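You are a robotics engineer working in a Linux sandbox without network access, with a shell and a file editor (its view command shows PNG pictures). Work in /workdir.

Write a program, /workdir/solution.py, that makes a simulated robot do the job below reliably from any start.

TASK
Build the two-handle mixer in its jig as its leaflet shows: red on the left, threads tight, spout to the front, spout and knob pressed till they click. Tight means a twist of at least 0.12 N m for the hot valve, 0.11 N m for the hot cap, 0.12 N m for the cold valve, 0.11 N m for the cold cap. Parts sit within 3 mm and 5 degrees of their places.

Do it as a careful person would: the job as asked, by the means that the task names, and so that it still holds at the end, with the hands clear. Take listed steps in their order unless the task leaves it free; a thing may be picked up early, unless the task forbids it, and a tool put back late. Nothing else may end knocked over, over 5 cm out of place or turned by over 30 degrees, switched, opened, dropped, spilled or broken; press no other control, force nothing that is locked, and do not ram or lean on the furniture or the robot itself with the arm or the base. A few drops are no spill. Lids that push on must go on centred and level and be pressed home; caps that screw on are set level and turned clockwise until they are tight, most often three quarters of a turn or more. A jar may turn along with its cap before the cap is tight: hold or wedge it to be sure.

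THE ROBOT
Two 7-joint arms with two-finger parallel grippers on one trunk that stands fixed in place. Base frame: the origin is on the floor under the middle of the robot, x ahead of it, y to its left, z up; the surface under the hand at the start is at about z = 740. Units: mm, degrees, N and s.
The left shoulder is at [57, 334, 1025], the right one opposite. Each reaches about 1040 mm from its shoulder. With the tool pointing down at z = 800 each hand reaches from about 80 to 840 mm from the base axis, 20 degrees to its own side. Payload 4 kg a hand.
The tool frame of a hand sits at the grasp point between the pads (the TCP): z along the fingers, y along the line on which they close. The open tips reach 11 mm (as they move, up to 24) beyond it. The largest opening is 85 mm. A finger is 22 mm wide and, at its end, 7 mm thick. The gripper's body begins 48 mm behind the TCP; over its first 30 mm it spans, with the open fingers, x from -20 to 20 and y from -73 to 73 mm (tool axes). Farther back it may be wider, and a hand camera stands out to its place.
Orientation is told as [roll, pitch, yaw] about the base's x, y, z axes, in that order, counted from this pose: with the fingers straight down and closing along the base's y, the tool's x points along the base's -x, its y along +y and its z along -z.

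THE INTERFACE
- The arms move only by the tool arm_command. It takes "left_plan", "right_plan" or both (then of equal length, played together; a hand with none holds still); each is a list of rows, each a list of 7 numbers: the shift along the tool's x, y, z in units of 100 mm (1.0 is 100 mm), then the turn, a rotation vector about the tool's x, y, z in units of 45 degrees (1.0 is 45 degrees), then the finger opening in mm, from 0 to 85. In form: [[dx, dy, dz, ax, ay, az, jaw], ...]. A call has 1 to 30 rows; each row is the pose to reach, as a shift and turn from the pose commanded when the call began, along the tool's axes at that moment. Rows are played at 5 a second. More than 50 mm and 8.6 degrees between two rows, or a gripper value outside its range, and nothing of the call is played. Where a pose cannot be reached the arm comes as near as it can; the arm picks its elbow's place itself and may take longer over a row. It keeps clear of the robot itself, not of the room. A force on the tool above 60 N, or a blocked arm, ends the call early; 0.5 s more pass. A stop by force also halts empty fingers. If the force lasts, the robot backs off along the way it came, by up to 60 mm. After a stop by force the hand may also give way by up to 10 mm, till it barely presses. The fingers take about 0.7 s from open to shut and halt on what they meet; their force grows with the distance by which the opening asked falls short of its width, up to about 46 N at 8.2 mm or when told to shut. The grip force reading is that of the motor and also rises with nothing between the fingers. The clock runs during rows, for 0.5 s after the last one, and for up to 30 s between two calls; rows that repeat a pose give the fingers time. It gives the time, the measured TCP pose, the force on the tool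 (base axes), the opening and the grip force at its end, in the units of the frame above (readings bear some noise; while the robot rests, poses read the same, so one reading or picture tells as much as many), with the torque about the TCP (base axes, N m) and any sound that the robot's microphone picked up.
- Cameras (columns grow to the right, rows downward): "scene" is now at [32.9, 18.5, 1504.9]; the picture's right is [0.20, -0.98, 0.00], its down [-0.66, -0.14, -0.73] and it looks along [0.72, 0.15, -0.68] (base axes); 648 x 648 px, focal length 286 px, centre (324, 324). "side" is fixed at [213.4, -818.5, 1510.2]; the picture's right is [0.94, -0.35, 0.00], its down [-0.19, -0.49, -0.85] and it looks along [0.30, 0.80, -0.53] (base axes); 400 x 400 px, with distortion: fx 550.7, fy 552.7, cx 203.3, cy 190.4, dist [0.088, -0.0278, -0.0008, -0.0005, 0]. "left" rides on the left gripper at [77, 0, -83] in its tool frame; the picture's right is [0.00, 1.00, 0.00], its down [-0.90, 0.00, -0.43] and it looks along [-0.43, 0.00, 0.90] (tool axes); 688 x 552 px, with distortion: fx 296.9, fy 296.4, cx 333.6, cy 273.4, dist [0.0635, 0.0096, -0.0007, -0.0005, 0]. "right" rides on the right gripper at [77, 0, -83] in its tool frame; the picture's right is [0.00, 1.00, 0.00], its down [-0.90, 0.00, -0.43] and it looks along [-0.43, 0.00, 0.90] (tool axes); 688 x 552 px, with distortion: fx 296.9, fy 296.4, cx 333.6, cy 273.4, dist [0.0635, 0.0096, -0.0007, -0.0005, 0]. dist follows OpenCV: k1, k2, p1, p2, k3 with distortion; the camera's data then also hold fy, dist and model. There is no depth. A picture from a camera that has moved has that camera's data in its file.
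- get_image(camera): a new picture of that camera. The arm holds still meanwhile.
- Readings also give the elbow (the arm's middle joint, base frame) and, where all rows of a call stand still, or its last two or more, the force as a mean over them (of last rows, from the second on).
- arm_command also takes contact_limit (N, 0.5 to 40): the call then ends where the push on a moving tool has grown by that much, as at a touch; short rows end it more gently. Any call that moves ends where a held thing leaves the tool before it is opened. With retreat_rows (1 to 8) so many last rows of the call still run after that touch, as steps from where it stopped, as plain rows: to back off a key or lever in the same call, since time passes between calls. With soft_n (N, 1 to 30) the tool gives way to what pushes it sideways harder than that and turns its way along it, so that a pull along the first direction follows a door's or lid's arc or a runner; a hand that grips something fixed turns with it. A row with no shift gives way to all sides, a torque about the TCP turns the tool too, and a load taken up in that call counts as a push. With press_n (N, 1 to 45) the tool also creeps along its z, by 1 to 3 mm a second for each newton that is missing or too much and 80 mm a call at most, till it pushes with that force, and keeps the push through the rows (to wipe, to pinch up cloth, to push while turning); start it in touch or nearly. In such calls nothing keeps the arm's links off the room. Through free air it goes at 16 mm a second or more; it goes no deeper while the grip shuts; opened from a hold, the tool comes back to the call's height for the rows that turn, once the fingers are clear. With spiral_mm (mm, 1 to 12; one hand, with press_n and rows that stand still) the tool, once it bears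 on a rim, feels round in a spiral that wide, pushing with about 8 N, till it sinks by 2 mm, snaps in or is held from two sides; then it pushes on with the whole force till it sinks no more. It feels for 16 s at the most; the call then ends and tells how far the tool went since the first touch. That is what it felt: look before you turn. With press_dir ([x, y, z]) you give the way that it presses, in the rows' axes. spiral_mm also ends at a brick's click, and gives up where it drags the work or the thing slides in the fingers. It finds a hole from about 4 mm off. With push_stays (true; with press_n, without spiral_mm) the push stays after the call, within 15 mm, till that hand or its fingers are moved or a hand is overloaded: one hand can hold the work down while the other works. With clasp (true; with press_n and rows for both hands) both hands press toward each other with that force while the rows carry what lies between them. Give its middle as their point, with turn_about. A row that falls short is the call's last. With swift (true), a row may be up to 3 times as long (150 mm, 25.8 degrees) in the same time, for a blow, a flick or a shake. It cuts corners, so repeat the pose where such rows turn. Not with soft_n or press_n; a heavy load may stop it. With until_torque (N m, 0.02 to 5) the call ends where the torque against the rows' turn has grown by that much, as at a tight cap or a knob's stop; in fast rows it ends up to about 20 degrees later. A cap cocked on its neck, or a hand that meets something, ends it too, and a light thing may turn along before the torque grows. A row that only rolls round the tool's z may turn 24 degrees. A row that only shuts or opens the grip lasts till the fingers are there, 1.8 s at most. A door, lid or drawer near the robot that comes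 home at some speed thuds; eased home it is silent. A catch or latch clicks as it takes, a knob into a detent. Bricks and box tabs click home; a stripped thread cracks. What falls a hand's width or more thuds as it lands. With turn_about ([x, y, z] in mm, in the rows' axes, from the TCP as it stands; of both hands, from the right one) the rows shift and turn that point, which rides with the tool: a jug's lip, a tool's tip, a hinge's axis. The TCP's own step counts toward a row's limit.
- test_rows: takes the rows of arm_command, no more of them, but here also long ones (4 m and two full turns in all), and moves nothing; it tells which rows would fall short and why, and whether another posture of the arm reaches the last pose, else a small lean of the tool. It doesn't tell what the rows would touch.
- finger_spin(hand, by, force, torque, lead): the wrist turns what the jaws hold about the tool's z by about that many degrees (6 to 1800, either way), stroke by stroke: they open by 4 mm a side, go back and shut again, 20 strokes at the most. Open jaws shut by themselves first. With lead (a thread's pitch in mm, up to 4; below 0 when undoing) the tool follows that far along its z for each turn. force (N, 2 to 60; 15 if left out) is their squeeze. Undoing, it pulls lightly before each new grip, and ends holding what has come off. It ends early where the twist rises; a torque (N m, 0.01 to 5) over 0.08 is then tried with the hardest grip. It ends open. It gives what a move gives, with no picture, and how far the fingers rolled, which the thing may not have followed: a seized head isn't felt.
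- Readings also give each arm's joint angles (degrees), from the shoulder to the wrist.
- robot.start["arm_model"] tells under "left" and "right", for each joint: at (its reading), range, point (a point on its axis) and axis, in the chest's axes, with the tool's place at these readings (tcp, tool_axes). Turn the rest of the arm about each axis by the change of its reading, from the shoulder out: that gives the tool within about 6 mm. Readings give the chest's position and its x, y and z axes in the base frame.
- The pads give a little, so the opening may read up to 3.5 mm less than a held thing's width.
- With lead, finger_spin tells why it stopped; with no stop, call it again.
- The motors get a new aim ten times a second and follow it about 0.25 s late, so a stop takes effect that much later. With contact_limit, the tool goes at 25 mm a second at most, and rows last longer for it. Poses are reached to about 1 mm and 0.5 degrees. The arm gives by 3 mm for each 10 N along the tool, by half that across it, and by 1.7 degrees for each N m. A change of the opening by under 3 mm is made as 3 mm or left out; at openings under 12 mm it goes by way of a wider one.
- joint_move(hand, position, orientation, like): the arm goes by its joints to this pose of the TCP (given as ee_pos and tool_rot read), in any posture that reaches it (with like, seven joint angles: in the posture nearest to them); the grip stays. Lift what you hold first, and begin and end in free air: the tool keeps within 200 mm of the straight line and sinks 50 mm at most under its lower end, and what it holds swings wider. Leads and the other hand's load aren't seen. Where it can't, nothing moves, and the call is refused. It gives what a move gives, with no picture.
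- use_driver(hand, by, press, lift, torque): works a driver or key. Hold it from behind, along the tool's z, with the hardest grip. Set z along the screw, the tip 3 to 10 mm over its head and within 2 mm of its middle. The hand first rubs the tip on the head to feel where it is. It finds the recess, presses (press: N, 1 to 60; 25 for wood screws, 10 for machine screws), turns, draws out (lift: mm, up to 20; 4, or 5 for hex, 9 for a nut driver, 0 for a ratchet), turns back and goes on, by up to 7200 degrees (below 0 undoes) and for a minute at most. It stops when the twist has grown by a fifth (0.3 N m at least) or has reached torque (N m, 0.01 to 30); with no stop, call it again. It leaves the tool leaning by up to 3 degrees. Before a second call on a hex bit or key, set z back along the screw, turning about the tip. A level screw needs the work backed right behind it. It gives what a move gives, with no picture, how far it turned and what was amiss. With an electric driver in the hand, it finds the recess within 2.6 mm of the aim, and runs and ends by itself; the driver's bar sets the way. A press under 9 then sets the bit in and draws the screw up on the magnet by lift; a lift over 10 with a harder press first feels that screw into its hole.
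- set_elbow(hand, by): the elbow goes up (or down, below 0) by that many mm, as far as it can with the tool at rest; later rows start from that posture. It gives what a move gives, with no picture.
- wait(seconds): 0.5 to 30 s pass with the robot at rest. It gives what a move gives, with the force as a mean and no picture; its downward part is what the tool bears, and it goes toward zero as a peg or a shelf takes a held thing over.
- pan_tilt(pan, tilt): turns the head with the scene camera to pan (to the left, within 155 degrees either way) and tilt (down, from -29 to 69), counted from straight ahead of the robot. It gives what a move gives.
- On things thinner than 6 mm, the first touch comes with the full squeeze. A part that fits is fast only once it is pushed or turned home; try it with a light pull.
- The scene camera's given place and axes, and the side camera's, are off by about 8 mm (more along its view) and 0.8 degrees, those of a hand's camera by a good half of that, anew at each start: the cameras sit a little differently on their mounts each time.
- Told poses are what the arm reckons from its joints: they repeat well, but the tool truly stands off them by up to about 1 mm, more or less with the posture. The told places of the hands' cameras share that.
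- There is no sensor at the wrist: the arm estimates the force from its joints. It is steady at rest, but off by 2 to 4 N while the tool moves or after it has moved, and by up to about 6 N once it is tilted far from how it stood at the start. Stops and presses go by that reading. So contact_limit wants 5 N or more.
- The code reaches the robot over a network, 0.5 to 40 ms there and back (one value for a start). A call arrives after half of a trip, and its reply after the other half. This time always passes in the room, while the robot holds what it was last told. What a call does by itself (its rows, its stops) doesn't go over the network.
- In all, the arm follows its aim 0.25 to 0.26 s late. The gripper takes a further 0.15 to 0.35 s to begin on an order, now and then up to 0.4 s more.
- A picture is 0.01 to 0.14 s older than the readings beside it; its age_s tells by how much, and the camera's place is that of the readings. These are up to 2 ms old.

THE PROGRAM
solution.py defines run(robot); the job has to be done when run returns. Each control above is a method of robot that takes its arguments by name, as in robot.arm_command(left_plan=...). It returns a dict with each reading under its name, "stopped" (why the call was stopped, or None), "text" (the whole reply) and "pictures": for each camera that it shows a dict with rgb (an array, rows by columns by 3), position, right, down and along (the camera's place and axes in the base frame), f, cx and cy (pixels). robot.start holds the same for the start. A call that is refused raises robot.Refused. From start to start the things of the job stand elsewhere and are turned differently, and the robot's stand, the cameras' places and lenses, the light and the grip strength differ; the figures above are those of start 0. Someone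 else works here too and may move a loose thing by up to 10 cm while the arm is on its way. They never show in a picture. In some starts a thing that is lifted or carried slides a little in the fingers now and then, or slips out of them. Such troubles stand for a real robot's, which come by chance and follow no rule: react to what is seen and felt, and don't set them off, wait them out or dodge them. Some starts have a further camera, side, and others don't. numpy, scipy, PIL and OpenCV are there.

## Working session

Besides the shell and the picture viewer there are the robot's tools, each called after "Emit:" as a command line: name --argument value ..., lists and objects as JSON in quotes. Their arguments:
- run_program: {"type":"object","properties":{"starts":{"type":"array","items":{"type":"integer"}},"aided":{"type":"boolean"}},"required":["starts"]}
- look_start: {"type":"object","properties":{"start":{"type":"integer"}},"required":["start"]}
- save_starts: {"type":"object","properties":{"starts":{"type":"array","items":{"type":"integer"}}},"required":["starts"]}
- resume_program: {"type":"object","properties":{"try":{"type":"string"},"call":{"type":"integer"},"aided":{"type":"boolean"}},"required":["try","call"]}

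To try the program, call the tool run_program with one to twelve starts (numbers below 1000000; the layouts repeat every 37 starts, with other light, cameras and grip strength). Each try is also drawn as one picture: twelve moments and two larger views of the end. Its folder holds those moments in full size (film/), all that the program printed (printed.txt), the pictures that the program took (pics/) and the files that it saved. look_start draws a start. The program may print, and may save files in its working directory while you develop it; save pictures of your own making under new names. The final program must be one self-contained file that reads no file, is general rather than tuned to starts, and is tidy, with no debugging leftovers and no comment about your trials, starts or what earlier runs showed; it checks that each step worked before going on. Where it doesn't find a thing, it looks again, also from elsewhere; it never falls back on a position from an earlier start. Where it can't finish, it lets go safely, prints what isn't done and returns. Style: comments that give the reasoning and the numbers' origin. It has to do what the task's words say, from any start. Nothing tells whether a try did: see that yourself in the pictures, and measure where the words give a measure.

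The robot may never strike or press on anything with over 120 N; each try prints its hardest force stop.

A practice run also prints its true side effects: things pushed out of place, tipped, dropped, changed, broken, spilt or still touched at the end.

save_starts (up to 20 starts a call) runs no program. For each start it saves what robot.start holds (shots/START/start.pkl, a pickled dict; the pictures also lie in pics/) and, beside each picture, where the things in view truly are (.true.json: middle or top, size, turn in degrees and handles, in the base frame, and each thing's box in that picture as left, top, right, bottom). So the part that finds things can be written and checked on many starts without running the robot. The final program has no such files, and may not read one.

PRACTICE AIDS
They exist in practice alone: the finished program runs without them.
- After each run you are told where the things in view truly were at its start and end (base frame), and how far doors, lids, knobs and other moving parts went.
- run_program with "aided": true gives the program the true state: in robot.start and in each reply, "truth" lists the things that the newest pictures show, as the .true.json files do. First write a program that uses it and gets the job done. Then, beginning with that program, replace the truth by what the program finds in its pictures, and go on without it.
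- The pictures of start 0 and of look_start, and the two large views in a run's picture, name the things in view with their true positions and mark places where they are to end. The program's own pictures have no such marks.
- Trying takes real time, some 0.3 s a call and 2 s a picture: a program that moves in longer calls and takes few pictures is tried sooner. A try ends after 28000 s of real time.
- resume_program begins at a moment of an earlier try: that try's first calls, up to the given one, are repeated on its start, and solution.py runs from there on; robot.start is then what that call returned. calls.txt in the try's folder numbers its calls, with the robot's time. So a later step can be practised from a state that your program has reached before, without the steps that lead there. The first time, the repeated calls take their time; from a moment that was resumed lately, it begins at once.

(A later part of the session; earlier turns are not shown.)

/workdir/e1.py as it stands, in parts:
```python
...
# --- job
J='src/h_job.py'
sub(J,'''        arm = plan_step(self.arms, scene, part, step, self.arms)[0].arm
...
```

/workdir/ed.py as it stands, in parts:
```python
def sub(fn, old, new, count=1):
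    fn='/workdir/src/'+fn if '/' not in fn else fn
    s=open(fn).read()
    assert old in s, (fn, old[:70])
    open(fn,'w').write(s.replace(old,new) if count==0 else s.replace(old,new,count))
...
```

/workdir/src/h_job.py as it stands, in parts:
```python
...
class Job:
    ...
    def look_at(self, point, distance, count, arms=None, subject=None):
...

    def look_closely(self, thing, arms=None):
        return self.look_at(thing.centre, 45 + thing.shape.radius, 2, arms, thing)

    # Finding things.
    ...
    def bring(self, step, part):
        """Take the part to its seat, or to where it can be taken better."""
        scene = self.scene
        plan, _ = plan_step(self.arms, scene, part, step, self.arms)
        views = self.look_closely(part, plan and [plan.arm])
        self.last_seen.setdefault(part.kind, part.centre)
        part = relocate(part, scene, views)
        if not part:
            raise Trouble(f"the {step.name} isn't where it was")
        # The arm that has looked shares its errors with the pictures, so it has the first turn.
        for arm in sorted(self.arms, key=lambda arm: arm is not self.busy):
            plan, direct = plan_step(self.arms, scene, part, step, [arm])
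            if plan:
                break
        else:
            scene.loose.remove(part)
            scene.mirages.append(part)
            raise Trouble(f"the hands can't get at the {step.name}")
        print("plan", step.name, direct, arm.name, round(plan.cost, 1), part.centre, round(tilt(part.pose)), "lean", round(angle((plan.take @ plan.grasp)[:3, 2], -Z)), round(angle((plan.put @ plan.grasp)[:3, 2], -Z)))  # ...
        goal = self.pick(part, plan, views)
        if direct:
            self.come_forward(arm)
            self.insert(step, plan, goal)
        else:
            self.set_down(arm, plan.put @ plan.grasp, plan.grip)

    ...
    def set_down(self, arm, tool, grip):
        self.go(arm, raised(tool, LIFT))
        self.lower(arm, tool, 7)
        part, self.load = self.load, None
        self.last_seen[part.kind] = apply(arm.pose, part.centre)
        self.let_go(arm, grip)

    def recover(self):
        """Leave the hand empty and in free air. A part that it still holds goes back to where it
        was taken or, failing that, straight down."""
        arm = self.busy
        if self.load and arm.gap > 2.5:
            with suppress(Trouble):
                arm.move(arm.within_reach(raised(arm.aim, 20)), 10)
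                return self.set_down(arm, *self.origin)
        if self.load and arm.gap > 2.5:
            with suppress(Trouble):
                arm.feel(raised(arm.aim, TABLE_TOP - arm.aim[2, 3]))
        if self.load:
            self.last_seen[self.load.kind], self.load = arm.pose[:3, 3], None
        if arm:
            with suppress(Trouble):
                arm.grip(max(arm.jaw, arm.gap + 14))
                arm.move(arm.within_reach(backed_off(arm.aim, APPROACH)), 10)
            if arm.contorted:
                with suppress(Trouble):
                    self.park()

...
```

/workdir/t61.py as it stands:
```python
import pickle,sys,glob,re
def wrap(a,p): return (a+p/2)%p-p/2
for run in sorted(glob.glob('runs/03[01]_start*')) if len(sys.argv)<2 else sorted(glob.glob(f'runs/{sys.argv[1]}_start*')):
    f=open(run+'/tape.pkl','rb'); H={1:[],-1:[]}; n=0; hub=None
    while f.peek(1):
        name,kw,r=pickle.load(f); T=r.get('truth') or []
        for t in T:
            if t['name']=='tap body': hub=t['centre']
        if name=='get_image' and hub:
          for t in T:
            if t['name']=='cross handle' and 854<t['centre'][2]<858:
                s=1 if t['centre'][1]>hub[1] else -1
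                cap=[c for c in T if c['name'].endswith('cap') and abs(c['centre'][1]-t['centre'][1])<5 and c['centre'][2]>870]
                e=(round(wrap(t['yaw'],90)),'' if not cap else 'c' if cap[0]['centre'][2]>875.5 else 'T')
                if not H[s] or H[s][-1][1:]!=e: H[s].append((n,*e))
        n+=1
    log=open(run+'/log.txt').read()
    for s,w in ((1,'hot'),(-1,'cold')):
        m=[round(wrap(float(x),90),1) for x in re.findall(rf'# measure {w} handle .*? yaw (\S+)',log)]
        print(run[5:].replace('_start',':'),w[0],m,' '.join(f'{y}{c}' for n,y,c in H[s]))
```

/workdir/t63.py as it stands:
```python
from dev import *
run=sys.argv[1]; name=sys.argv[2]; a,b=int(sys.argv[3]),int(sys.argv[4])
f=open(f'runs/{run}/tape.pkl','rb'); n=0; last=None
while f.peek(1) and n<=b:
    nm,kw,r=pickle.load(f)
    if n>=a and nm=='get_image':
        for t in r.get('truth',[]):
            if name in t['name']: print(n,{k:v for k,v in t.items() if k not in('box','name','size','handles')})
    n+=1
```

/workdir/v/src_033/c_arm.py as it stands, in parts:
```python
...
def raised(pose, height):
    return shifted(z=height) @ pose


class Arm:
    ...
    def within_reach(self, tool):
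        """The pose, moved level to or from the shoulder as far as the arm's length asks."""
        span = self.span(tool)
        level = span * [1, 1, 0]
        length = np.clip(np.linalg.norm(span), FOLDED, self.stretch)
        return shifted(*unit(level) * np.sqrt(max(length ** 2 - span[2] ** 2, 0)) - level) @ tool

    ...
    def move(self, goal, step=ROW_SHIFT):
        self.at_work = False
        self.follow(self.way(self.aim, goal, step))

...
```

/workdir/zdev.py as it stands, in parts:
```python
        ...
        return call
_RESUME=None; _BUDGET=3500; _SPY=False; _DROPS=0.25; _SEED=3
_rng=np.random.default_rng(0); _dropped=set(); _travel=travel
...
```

View /workdir/v/a.png

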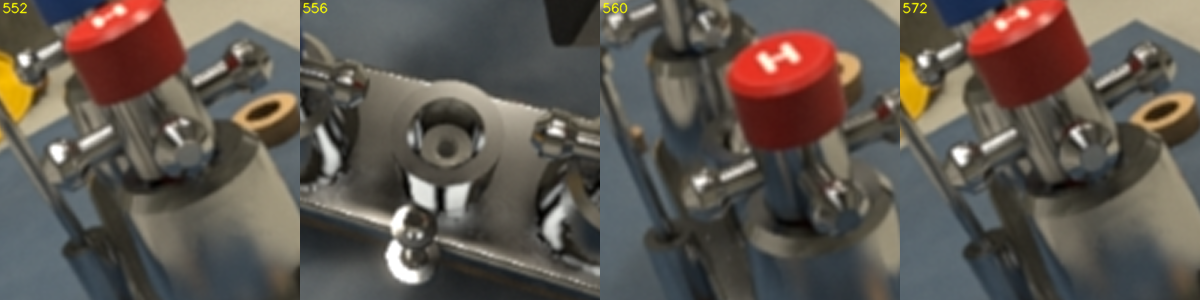

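```bash
cd /workdir && cat > /tmp/p.py <<'E'
from ed import *
sub('src/h_job.py','''    def look_closely(self, thing, arms=None):
        return self.look_at(thing.centre, 45 + thing.shape.radius, 2, arms, thing)
''','''    def look_closely(self, thing, arm=None):
        """Two views from near by, taken with this arm if it can."""
        where = thing.centre, 45 + thing.shape.radius, 2
        return (arm and self.look_at(*where, [arm], thing)) or self.look_at(*where, None, thing)
''')
sub('src/h_job.py','self.look_closely(part, plan and [plan.arm])','self.look_closely(part, plan and plan.arm)')
E
python /tmp/p.py; ./lg.sh 033_start7 "isn't between" 1 9 | cut -c1-140; n=$(awk '/^[0-9]/{n=$1} /isn.t between/{print n; exit}' runs/033_start7/log.txt); python t63.py 033_start7 "hot cap" $((n-6)) $((n+8)); ./lg.sh 033_start22 "ring: the part slipped" 28 9 | cut -c1-140
```

```text
239 L c23 [563.9,378.9,806.9] [-0.2,-0.3,-84.7] F[1.9,-1.9,0.2] T0.18 g85.2 
# plan hot cap True left 3.7 [564.3 378.9 747.7] 0 lean 20 20
241 L c14 [576.8,379.8,805.8] [0.1,-20.0,-174.8] F[1.6,-2.0,0.6] T0.14 g33.9 
# before 0.69 [ 0. -0. -0.1]
243 L c1 [570.9,379.2,788.8] [0.0,-20.0,-174.6] F[1.1,-1.7,2.1] T0.13 g33.9 
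244 L c3 feel [562.8,378.9,768.6] [0.0,-20.0,-174.6] F[0.4,-1.1,1.2] T0.0 g33.9 
245 L c1 [563.7,377.7,768.7] [0.0,-20.0,-174.6] F[0.2,-1.6,0.6] T0.01 g0.0 
# hot cap: the hot cap isn't between the fingers
246 L c1 [563.7,377.7,768.7] [0.0,-20.0,-174.6] F[0.1,-1.5,0.6] T0.02 g14.1 
240 {'centre': [564.0, 379.0, 747.0], 'yaw': 123.0, 'tilt': 0, 'foot_top_z': [740.0, 755.0]}
242 {'centre': [564.0, 379.0, 747.0], 'yaw': 123.0, 'tilt': 0, 'foot_top_z': [740.0, 755.0]}
249 {'centre': [540.0, 425.0, 747.0], 'yaw': 125.0, 'tilt': 0, 'foot_top_z': [740.0, 755.0]}
251 {'centre': [540.0, 425.0, 747.0], 'yaw': 125.0, 'tilt': 0, 'foot_top_z': [740.0, 755.0]}
253 {'centre': [540.0, 425.0, 747.0], 'yaw': 125.0, 'tilt': 0, 'foot_top_z': [740.0, 755.0]}
# plan ring True left 5.7 [694.4 411.6 747.7] 0 lean 10 10
606 L c2 [694.5,401.4,806.3] [-0.1,10.2,-85.2] F[-0.2,0.6,1.8] T-0.13 g50.6 
# before 0.74 [ 0. 0.1 -0.1]
608 L c1 [694.3,405.3,788.4] [-0.1,10.2,-85.2] F[3.1,2.4,-1.3] T0.07 g50.6 
609 L c3 feel [694.1,409.0,766.5] [-0.2,10.2,-85.2] F[0.6,1.0,1.1] T-0.13 g50.6 
610 L c1 [694.2,409.0,766.8] [-0.1,10.2,-85.2] F[0.8,0.9,1.1] T-0.14 g41.9 
611 L c3 [694.6,409.1,802.0] [-0.1,10.2,-85.2] F[1.8,1.7,-1.4] T-0.32 g41.9 
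612 L c23 [678.1,278.5,921.3] [-1.5,3.6,-140.3] F[-0.2,3.1,-0.3] T-0.19 g28.8 ['heard: thud','row 14 : the held thing left the tool
# ring: the part slipped out of the fingers
613 L c3 [678.3,278.6,941.6] [-1.4,3.7,-140.2] F[2.6,-0.4,-0.2] T-0.3 g0.0 
614 L c8 [694.3,408.7,801.5] [-0.1,10.0,-85.3] F[0.7,0.2,0.1] T-0.16 g0.0 
615 L c4 feel [694.2,408.1,765.5] [-0.1,10.0,-85.4] F[1.0,2.8,1.8] T-0.06 g0.0 
# lower -1.3
616 L c1 [695.2,408.2,764.7] [-0.1,10.0,-85.4] F[0.1,2.8,1.2] T0.01 g49.9 
617 L c3 [695.4,401.3,804.3] [0.0,10.0,-85.5] F[-0.1,2.1,-0.9] T-0.48 g49.9 
618 L c30 [630.8,314.0,889.8] [-6.3,-37.7,67.8] F[2.2,3.5,-1.2] T-0.43 g85.1 
619 L c2 [626.9,307.9,895.5] [3.8,-39.9,50.5] F[2.6,4.1,-0.5] T-0.35 g85.1 
621 L c11 [693.4,411.3,939.8] [0.0,0.4,96.6] F[1.6,0.4,1.0] T-0.15 g85.1 
623 L c26 [635.5,465.7,921.8] [16.5,-19.0,-85.8] F[2.3,1.4,1.9] T-0.06 g85.1 
625 L c27 [679.7,304.9,824.7] [0.1,-0.1,87.2] F[-1.0,2.2,-0.1] T-0.14 g85.1 
627 L c23 [678.7,304.2,824.6] [0.2,-0.1,-92.8] F[-0.3,2.0,0.6] T-0.37 g85.1 
# plan ring True left 5.7 [679.1 304.5 757.5] 0 lean 10 10
629 L c2 [679.9,314.0,816.0] [-0.1,-10.1,-94.3] F[-0.7,1.1,0.1] T-0.16 g49.9 
# before 0.29 [-0. -0. 0.]
631 L c1 [680.4,311.9,798.8] [0.0,-10.0,-94.2] F[1.1,-0.1,0.1] T-0.11 g49.9 
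632 L c3 feel [679.9,307.8,775.9] [-0.1,-10.0,-94.2] F[0.1,0.5,1.7] T-0.12 g49.9 
633 L c1 [679.6,308.1,776.4] [-0.1,-10.0,-94.1] F[1.2,0.3,1.5] T-0.09 g0.0 
# ring: the ring isn't between the fingers
634 L c1 [679.6,308.1,776.4] [-0.1,-10.0,-94.1] F[1.2,0.3,1.4] T-0.08 g14.1 
635 L c4 [679.5,315.6,816.5] [0.0,-10.0,-94.1] F[-0.5,1.3,0.0] T-0.24 g14.1 
636 L c30 [606.5,226.7,886.6] [-14.5,-31.6,72.2] F[1.3,3.5,-0.2] T-0.27 g84.8 
```

```bash
cd /workdir && cat > /tmp/p.py <<'E'
from ed import *
sub('src/h_job.py','''                arm.move(arm.within_reach(raised(arm.aim, 20)), 10)
                return self.set_down(arm, *self.origin)
''','''                arm.move(arm.within_reach(raised(arm.aim, 20)), 10)
                if arm.gap > 2.5:  # by now, fingers that have lost it are shut
                    return self.set_down(arm, *self.origin)
''')
E
python /tmp/p.py; sed -i 's/_DROPS=0.25/_DROPS=0/' zdev.py; ./mk.sh && timeout 550 python dry.py 4 2>&1 | tail -30; cp -r src v/src_034
```

```text
4 12 done, 515 calls 3469 rows 119s | plan hot valve True left 6.3 [592.  93. 761.] 90 lean 14 80 | plan cold valve True right 2.8 [ 585. -140.  784.] 0 lean 0 0 | plan knob True right 7.1 [ 686.  -244.   757.5] 90 lean 10 80 | hold knob left 3.4 0.0 lean 10 | hold knob left 4.0 2.5 lean 13 | hold knob left 5.8 2.5 lean 7
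```

Emit:
run_program --starts '[4,10,12,16,18,19,20,23,24]' --aided true

```text
start 4: the program ran to its end; ended at 1249 s after 543 calls; force stops 0; side effects: none; picture: runs/034_start4/film.png
truly, at the start (base frame, mm): bell shroud middle [506.0, 235.0, 764.0], turned -155.0 degrees; cross handle middle [708.0, 156.0, 760.0], turned -11.0 degrees; bell shroud middle [585.0, -215.0, 769.0], turned -90.0 degrees; cross handle middle [695.0, -151.0, 760.0], turned 70.0 degrees; spout ring middle [667.0, 308.0, 758.0], turned -129.0 degrees; waste rod middle [780.0, -150.0, 797.0], turned -90.0 degrees; hot valve middle [592.0, 93.0, 761.0], turned 3.0 degrees; hot cap middle [629.0, 235.0, 757.0], turned -117.0 degrees; cold valve middle [585.0, -140.0, 784.0], turned -90.0 degrees; cold cap middle [585.0, -290.0, 757.0], turned -90.0 degrees; swan spout middle [790.0, 186.0, 834.0], turned -180.0 degrees; rod knob middle [686.0, -244.0, 757.0], turned 10.0 degrees; tap body middle [657.0, 0.0, 793.0], turned -90.0 degrees
truly, at the end (base frame, mm): bell shroud middle [651.0, 51.0, 825.0], turned -156.0 degrees; cross handle middle [650.0, 51.0, 856.0], turned 90.0 degrees; bell shroud middle [651.0, -51.0, 825.0], turned 109.0 degrees; cross handle middle [650.0, -51.0, 856.0], turned -1.0 degrees; spout ring middle [650.0, 0.0, 814.0], turned 91.0 degrees; waste rod middle [685.0, 0.0, 836.0], turned -20.0 degrees; hot valve middle [651.0, 51.0, 842.0], turned 153.0 degrees; hot cap middle [651.0, 51.0, 874.0], turned 87.0 degrees; cold valve middle [650.0, -51.0, 842.0], turned 150.0 degrees; cold cap middle [650.0, -51.0, 874.0], turned 83.0 degrees; swan spout middle [608.0, 1.0, 893.0], turned -91.0 degrees; rod knob middle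 [685.0, 0.0, 886.0], turned 178.0 degrees
The mixer is built. | cpu 300s 548MB

start 10: the program ran to its end; ended at 1286 s after 572 calls; force stops 0; side effects: none; picture: runs/034_start10/film.png
truly, at the start (base frame, mm): bell shroud middle [556.0, 375.0, 769.0], turned -2.0 degrees; cross handle middle [675.0, 260.0, 760.0], turned -90.0 degrees; bell shroud middle [585.0, -115.0, 769.0], turned -90.0 degrees; cross handle middle [675.0, -60.0, 760.0], turned -90.0 degrees; spout ring middle [711.0, 393.0, 758.0], turned 140.0 degrees; waste rod middle [780.0, -50.0, 797.0], turned -90.0 degrees; hot valve middle [649.0, 403.0, 761.0], turned 141.0 degrees; hot cap middle [537.0, 292.0, 757.0], turned -75.0 degrees; cold valve middle [585.0, -40.0, 784.0], turned -90.0 degrees; cold cap middle [585.0, -190.0, 757.0], turned -90.0 degrees; swan spout middle [790.0, 287.0, 834.0], turned -179.0 degrees; rod knob middle [685.0, -146.0, 757.0], turned 61.0 degrees; tap body middle [657.0, 100.0, 793.0], turned -90.0 degrees
truly, at the end (base frame, mm): bell shroud middle [650.0, 156.0, 825.0], turned 154.0 degrees; cross handle middle [649.0, 157.0, 856.0], turned 179.0 degrees; bell shroud middle [649.0, 54.0, 825.0], turned 28.0 degrees; cross handle middle [649.0, 55.0, 856.0], turned -89.0 degrees; spout ring middle [649.0, 105.0, 814.0], turned 94.0 degrees; waste rod middle [683.0, 105.0, 836.0], turned -81.0 degrees; hot valve middle [649.0, 157.0, 842.0], turned 135.0 degrees; hot cap middle [649.0, 157.0, 874.0], turned -148.0 degrees; cold valve middle [648.0, 55.0, 842.0], turned 90.0 degrees; cold cap middle [648.0, 55.0, 874.0], turned 147.0 degrees; swan spout middle [606.0, 106.0, 893.0], turned -90.0 degrees; rod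 knob middle [683.0, 105.0, 886.0], turned -22.0 degrees
The mixer is built. | cpu 293s 541MB

start 12: the program ran to its end; ended at 1161 s after 509 calls; force stops 0; side effects: none; picture: runs/034_start12/film.png
truly, at the start (base frame, mm): bell shroud middle [505.0, 367.0, 769.0], turned -55.0 degrees; cross handle middle [654.0, 302.0, 760.0], turned -123.0 degrees; bell shroud middle [535.0, -65.0, 769.0], turned -90.0 degrees; cross handle middle [652.0, 2.0, 760.0], turned -115.0 degrees; spout ring middle [606.0, 414.0, 758.0], turned -177.0 degrees; waste rod middle [730.0, 0.0, 797.0], turned -90.0 degrees; hot valve middle [528.0, 127.0, 761.0], turned 65.0 degrees; hot cap middle [573.0, 529.0, 747.0], turned 54.0 degrees; cold valve middle [535.0, 10.0, 784.0], turned -90.0 degrees; cold cap middle [535.0, -140.0, 757.0], turned -90.0 degrees; swan spout middle [740.0, 336.0, 834.0], turned -180.0 degrees; rod knob middle [650.0, -124.0, 757.0], turned 39.0 degrees; tap body middle [607.0, 150.0, 793.0], turned -90.0 degrees; tap board middle [640.0, 150.0, 763.0], turned -90.0 degrees
truly, at the end (base frame, mm): bell shroud middle [601.0, 201.0, 825.0], turned 110.0 degrees; cross handle middle [601.0, 201.0, 856.0], turned 175.0 degrees; bell shroud middle [600.0, 100.0, 825.0], turned 120.0 degrees; cross handle middle [601.0, 100.0, 856.0], turned 179.0 degrees; spout ring middle [600.0, 150.0, 814.0], turned 37.0 degrees; waste rod middle [634.0, 150.0, 836.0], turned -151.0 degrees; hot valve middle [601.0, 202.0, 842.0], turned 129.0 degrees; hot cap middle [601.0, 202.0, 874.0], turned -143.0 degrees; cold valve middle [600.0, 100.0, 842.0], turned 100.0 degrees; cold cap middle [600.0, 100.0, 874.0], turned 80.0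 degrees; swan spout middle [558.0, 150.0, 893.0], turned -89.0 degrees; rod knob middle [634.0, 150.0, 886.0], turned -132.0 degrees; tap body middle [608.0, 150.0, 793.0], turned -90.0 degrees; microfibre cloth middle [709.0, -333.0, 760.0], its own corners [[682.0, -233.0, 743.0], [689.0, -373.0, 742.0], [677.0, -426.0, 767.0], [800.0, -221.0, 742.0]], 31% lying open
The mixer is built. | cpu 218s 336MB

start 16: the program ran to its end; ended at 1182 s after 509 calls; force stops 0; side effects: none; picture: runs/034_start16/film.png
truly, at the start (base frame, mm): bell shroud middle [441.0, 248.0, 759.0], turned 114.0 degrees; cross handle middle [625.0, 160.0, 760.0], turned -90.0 degrees; bell shroud middle [535.0, -215.0, 769.0], turned -90.0 degrees; cross handle middle [625.0, -160.0, 760.0], turned -90.0 degrees; spout ring middle [657.0, 298.0, 758.0], turned 20.0 degrees; waste rod middle [730.0, -150.0, 797.0], turned -90.0 degrees; hot valve middle [478.0, 98.0, 761.0], turned 163.0 degrees; hot cap middle [461.0, 355.0, 747.0], turned -94.0 degrees; cold valve middle [535.0, -140.0, 784.0], turned -90.0 degrees; cold cap middle [535.0, -290.0, 757.0], turned -90.0 degrees; swan spout middle [740.0, 187.0, 834.0], turned -179.0 degrees; rod knob middle [630.0, -260.0, 760.0], turned -90.0 degrees; tap body middle [607.0, 0.0, 793.0], turned -90.0 degrees; tap board middle [640.0, 0.0, 763.0], turned -90.0 degrees
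truly, at the end (base frame, mm): bell shroud middle [601.0, 50.0, 825.0], turned -46.0 degrees; cross handle middle [600.0, 51.0, 856.0], turned -180.0 degrees; bell shroud middle [601.0, -51.0, 825.0], turned 102.0 degrees; cross handle middle [600.0, -51.0, 856.0], turned -179.0 degrees; spout ring middle [601.0, -1.0, 814.0], turned -14.0 degrees; waste rod middle [635.0, 0.0, 836.0], turned 33.0 degrees; hot valve middle [600.0, 51.0, 842.0], turned -180.0 degrees; hot cap middle [600.0, 51.0, 874.0], turned 105.0 degrees; cold valve middle [600.0, -51.0, 842.0], turned 90.0 degrees; cold cap middle [600.0, -51.0, 874.0], turned -143.0 degrees; swan spout middle [558.0, 1.0, 893.0], turned -91.0 degrees; rod knob middle [635.0, 0.0, 886.0], turned -168.0 degrees; microfibre cloth middle [709.0, -482.0, 760.0], its own corners [[682.0, -383.0, 743.0], [689.0, -522.0, 742.0], [677.0, -576.0, 767.0], [800.0, -371.0, 742.0]], 31% lying open
The mixer is built. | cpu 228s 341MB

start 18: the program ran to its end; ended at 1204 s after 547 calls; force stops 0; side effects: none; picture: runs/034_start18/film.png
truly, at the start (base frame, mm): bell shroud middle [537.0, 227.0, 769.0], turned -100.0 degrees; cross handle middle [675.0, 110.0, 760.0], turned -90.0 degrees; bell shroud middle [585.0, -265.0, 769.0], turned -90.0 degrees; cross handle middle [675.0, -210.0, 760.0], turned -90.0 degrees; spout ring middle [744.0, 274.0, 758.0], turned 106.0 degrees; waste rod middle [780.0, -200.0, 797.0], turned -90.0 degrees; hot valve middle [538.0, -29.0, 761.0], turned -172.0 degrees; hot cap middle [616.0, 270.0, 757.0], turned -26.0 degrees; cold valve middle [585.0, -190.0, 784.0], turned -90.0 degrees; cold cap middle [585.0, -340.0, 757.0], turned -90.0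 degrees; swan spout middle [790.0, 137.0, 834.0], turned -179.0 degrees; rod knob middle [686.0, -272.0, 757.0], turned 16.0 degrees; tap body middle [657.0, -50.0, 793.0], turned -90.0 degrees; tap board middle [690.0, -50.0, 763.0], turned -90.0 degrees
truly, at the end (base frame, mm): bell shroud middle [650.0, 2.0, 825.0], turned 134.0 degrees; cross handle middle [650.0, 1.0, 856.0], turned -91.0 degrees; bell shroud middle [650.0, -101.0, 825.0], turned -10.0 degrees; cross handle middle [650.0, -101.0, 856.0], turned -180.0 degrees; spout ring middle [650.0, -49.0, 814.0], turned -20.0 degrees; waste rod middle [685.0, -50.0, 836.0], turned -54.0 degrees; hot valve middle [650.0, 2.0, 842.0], turned -101.0 degrees; hot cap middle [650.0, 2.0, 874.0], turned 178.0 degrees; cold valve middle [650.0, -100.0, 842.0], turned 80.0 degrees; cold cap middle [650.0, -100.0, 874.0], turned -159.0 degrees; swan spout middle [608.0, -49.0, 893.0], turned -90.0 degrees; rod knob middle [685.0, -50.0, 886.0], turned 122.0 degrees
The mixer is built. | cpu 211s 339MB

start 19: the program ran to its end; ended at 1206 s after 537 calls; force stops 0; side effects: none; picture: runs/034_start19/film.png
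truly, at the start (base frame, mm): bell shroud middle [513.0, 255.0, 769.0], turned -91.0 degrees; cross handle middle [625.0, 210.0, 760.0], turned -90.0 degrees; bell shroud middle [535.0, -165.0, 769.0], turned -90.0 degrees; cross handle middle [625.0, -110.0, 760.0], turned -90.0 degrees; spout ring middle [677.0, 304.0, 758.0], turned 4.0 degrees; waste rod middle [730.0, -100.0, 797.0], turned -90.0 degrees; hot valve middle [454.0, -71.0, 751.0], turned -165.0 degrees; hot cap middle [487.0, 307.0, 757.0], turned -12.0 degrees; cold valve middle [535.0, -90.0, 784.0], turned -90.0 degrees; cold cap middle [535.0, -240.0, 757.0], turned -90.0 degrees; swan spout middle [740.0, 237.0, 834.0], turned -179.0 degrees; rod knob middle [611.0, -182.0, 757.0], turned 32.0 degrees; tap body middle [607.0, 50.0, 793.0], turned -90.0 degrees; tap board middle [640.0, 50.0, 763.0], turned -90.0 degrees; microfibre cloth middle [709.0, -432.0, 760.0], its own corners [[682.0, -333.0, 743.0], [689.0, -472.0, 742.0], [677.0, -526.0, 767.0], [800.0, -321.0, 742.0]], 31% lying open
truly, at the end (base frame, mm): bell shroud middle [602.0, 101.0, 825.0], turned 79.0 degrees; cross handle middle [601.0, 101.0, 856.0], turned -180.0 degrees; bell shroud middle [601.0, -1.0, 825.0], turned 100.0 degrees; cross handle middle [600.0, -1.0, 856.0], turned 90.0 degrees; spout ring middle [600.0, 50.0, 814.0], turned -80.0 degrees; waste rod middle [635.0, 49.0, 836.0], turned -35.0 degrees; hot valve middle [601.0, 101.0, 842.0], turned -29.0 degrees; hot cap middle [601.0, 101.0, 874.0], turned 168.0 degrees; cold valve middle [600.0, -1.0, 842.0], turned 90.0 degrees; cold cap middle [600.0, -1.0, 874.0], turned 78.0 degrees; swan spout middle [558.0, 51.0, 893.0], turned -91.0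 degrees; rod knob middle [635.0, 49.0, 886.0], turned -159.0 degrees; microfibre cloth middle [709.0, -432.0, 760.0], its own corners [[682.0, -333.0, 743.0], [689.0, -472.0, 742.0], [677.0, -526.0, 767.0], [800.0, -321.0, 742.0]], 31% lying open
The mixer is built. | cpu 241s 339MB

start 20: the program ran to its end; ended at 1188 s after 550 calls; force stops 0; side effects: none; picture: runs/034_start20/film.png
truly, at the start (base frame, mm): bell shroud middle [659.0, 267.0, 769.0], turned 54.0 degrees; cross handle middle [716.0, 176.0, 760.0], turned 76.0 degrees; bell shroud middle [635.0, -215.0, 769.0], turned -90.0 degrees; cross handle middle [711.0, -198.0, 760.0], turned 151.0 degrees; spout ring middle [779.0, 327.0, 758.0], turned -65.0 degrees; waste rod middle [830.0, -150.0, 797.0], turned -90.0 degrees; hot valve middle [623.0, 88.0, 761.0], turned -65.0 degrees; hot cap middle [541.0, 259.0, 747.0], turned 151.0 degrees; cold valve middle [635.0, -140.0, 784.0], turned -90.0 degrees; cold cap middle [635.0, -290.0, 757.0], turned -90.0 degrees; swan spout middle [840.0, 186.0, 834.0], turned -180.0 degrees; rod knob middle [730.0, -260.0, 760.0], turned -90.0 degrees; tap body middle [707.0, 0.0, 793.0], turned -90.0 degrees; tap board middle [740.0, 0.0, 763.0], turned -90.0 degrees
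truly, at the end (base frame, mm): bell shroud middle [701.0, 51.0, 825.0], turned -80.0 degrees; cross handle middle [700.0, 51.0, 856.0], turned -2.0 degrees; bell shroud middle [700.0, -50.0, 825.0], turned -151.0 degrees; cross handle middle [700.0, -51.0, 856.0], turned 89.0 degrees; spout ring middle [701.0, 1.0, 814.0], turned -156.0 degrees; waste rod middle [734.0, 0.0, 836.0], turned -54.0 degrees; hot valve middle [701.0, 51.0, 842.0], turned 113.0 degrees; hot cap middle [701.0, 51.0, 874.0], turned -11.0 degrees; cold valve middle [700.0, -51.0, 842.0], turned -170.0 degrees; cold cap middle [700.0, -51.0, 874.0], turned 165.0 degrees; swan spout middle [658.0, 0.0, 893.0], turned -89.0 degrees; rod knob middle [734.0, 0.0, 886.0], turned -175.0 degrees
The mixer is built. | cpu 191s 337MB

start 23: the program ran to its end; ended at 1187 s after 526 calls; force stops 0; side effects: none; picture: runs/034_start23/film.png
truly, at the start (base frame, mm): bell shroud middle [465.0, 449.0, 764.0], turned -127.0 degrees; cross handle middle [625.0, 260.0, 760.0], turned -90.0 degrees; bell shroud middle [535.0, -115.0, 769.0], turned -90.0 degrees; cross handle middle [642.0, -37.0, 760.0], turned -15.0 degrees; spout ring middle [633.0, 458.0, 753.0], turned 176.0 degrees; waste rod middle [730.0, -50.0, 797.0], turned -90.0 degrees; hot valve middle [589.0, 318.0, 761.0], turned -24.0 degrees; hot cap middle [436.0, 343.0, 747.0], turned 104.0 degrees; cold valve middle [535.0, -40.0, 784.0], turned -90.0 degrees; cold cap middle [535.0, -190.0, 757.0], turned -90.0 degrees; swan spout middle [740.0, 287.0, 834.0], turned -179.0 degrees; rod knob middle [630.0, -160.0, 760.0], turned -90.0 degrees; tap body middle [607.0, 100.0, 793.0], turned -90.0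 degrees; tap board middle [640.0, 100.0, 763.0], turned -90.0 degrees
truly, at the end (base frame, mm): bell shroud middle [600.0, 50.0, 825.0], turned 37.0 degrees; cross handle middle [600.0, 152.0, 856.0], turned -180.0 degrees; bell shroud middle [600.0, 152.0, 825.0], turned 115.0 degrees; cross handle middle [600.0, 50.0, 856.0], turned 0.0 degrees; spout ring middle [600.0, 101.0, 814.0], turned 1.0 degrees; waste rod middle [634.0, 101.0, 836.0], turned -84.0 degrees; hot valve middle [600.0, 152.0, 842.0], turned 135.0 degrees; hot cap middle [600.0, 152.0, 874.0], turned -83.0 degrees; cold valve middle [600.0, 50.0, 842.0], turned 100.0 degrees; cold cap middle [600.0, 50.0, 874.0], turned 124.0 degrees; swan spout middle [558.0, 100.0, 893.0], turned -89.0 degrees; rod knob middle [634.0, 101.0, 886.0], turned -156.0 degrees; microfibre cloth middle [709.0, -382.0, 760.0], its own corners [[682.0, -283.0, 743.0], [689.0, -422.0, 742.0], [677.0, -476.0, 767.0], [800.0, -271.0, 742.0]], 31% lying open
The mixer is built. | cpu 280s 338MB

start 24: the program ran to its end; ended at 1260 s after 583 calls; force stops 0; side effects: none; picture: runs/034_start24/film.png
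truly, at the start (base frame, mm): bell shroud middle [671.0, 196.0, 769.0], turned -12.0 degrees; cross handle middle [725.0, 110.0, 760.0], turned -90.0 degrees; bell shroud middle [635.0, -265.0, 769.0], turned -90.0 degrees; cross handle middle [750.0, -194.0, 760.0], turned -22.0 degrees; spout ring middle [731.0, 287.0, 758.0], turned -76.0 degrees; waste rod middle [830.0, -200.0, 797.0], turned -90.0 degrees; hot valve middle [584.0, 56.0, 761.0], turned -129.0 degrees; hot cap middle [604.0, 235.0, 757.0], turned 10.0 degrees; cold valve middle [635.0, -190.0, 784.0], turned -90.0 degrees; cold cap middle [635.0, -340.0, 757.0], turned -90.0 degrees; swan spout middle [840.0, 137.0, 834.0], turned -179.0 degrees; rod knob middle [730.0, -310.0, 760.0], turned -90.0 degrees
truly, at the end (base frame, mm): bell shroud middle [699.0, 2.0, 825.0], turned -144.0 degrees; cross handle middle [700.0, 2.0, 856.0], turned 179.0 degrees; bell shroud middle [700.0, -100.0, 825.0], turned -152.0 degrees; cross handle middle [700.0, -100.0, 856.0], turned 0.0 degrees; spout ring middle [699.0, -49.0, 814.0], turned 137.0 degrees; waste rod middle [732.0, -49.0, 837.0], turned -41.0 degrees; hot valve middle [700.0, 1.0, 842.0], turned 143.0 degrees; hot cap middle [700.0, 1.0, 874.0], turned -129.0 degrees; cold valve middle [700.0, -101.0, 842.0], turned -160.0 degrees; cold cap middle [700.0, -101.0, 874.0], turned 164.0 degrees; swan spout middle [657.0, -49.0, 893.0], turned -91.0 degrees; rod knob middle [731.0, -49.0, 886.0], turned -163.0 degrees
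The mixer is built. | cpu 223s 339MB
```

```bash
cd /workdir; ls; wc -l src/*.py; python t61.py 034
```

```text
bench.py
crop.py
dev.py
dry.py
e1.py
e2.py
ed.py
ex1.py
ex2.py
ex3.py
ex4.py
ex5.py
lg.sh
lib0.py
meas.py
mk.sh
p1.py
p2.py
p3.py
pics
replay.py
rp2.py
runs
sh.sh
shots
solution.py
src
stage.py
start0
t1.py
t10.py
t11.py
t12.py
t13.py
t14.py
t15.py
t16.py
t17.py
t18.py
t19.py
t2.py
t20.py
t21.py
t22.py
t23.py
t24.py
t25.py
t26.py
t27.py
t28.py
t29.py
t2g.py
t3.py
t30.py
t31.py
t32.py
t33.py
t34.py
t35.py
t36.py
t37.py
t38.py
t39.py
t4.py
t40.py
t41.py
t42.py
t43.py
t44.py
t45.py
t46.py
t47.py
t48.py
t49.py
t5.py
t50.py
t51.py
t52.py
t53.py
t54.py
t55.py
t56.py
t57.py
t58.py
t59.py
t6.py
t60.py
t61.py
t62.py
t63.py
t64.py
t65.py
t66.py
t7.py
t8.py
t9.py
tools_truth.py
tp.py
v
zdev.py
   341 src/a_base.py
   327 src/b_vision.py
   246 src/c_arm.py
   237 src/d_scene.py
   243 src/e_search.py
   254 src/f_plan.py
   154 src/g_steps.py
   622 src/h_job.py
  2424 total
034:10 h [1.7, 1.2] -1 -1c -1T
034:10 c [3.1, 1.0] 1 1c 1T
034:12 h [-2.8, -3.7] -4 -4c -5T -4T -5T
034:12 c [2.0, 0.5] 0 -1 -1c 0c -1T
034:16 h [1.7, 0.7] 0 0c 1c 0T 1T 0T
034:16 c [1.9, 2.1] 1 2 1 1c 2c 1T
034:18 h [1.1, -0.1] -1 -1c -1T
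034:18 c [1.5, 1.2] 0 0c 0T
034:19 h [2.1, 1.2] 0 0c 1c 0T 1T 0T
034:19 c [0.6, -0.4] 0 0c 0T
034:20 h [0.2, -1.6] -2 -2c -2T
034:20 c [-0.3, 1.1] -1 -1c -1T
034:23 h [2.5, 2.9] 0 0c 1c 0T
034:23 c [-0.4, -0.1] 0 0c 0T
034:24 h [0.3, -0.6] -1 -1c -2T -1T
034:24 c [-0.1, 1.2] 0 0c -1T 0T
034:4 h [-0.5, 0.4] 0 0c 0T
034:4 c [-0.5, -1.4] -1 -1c -1T
```

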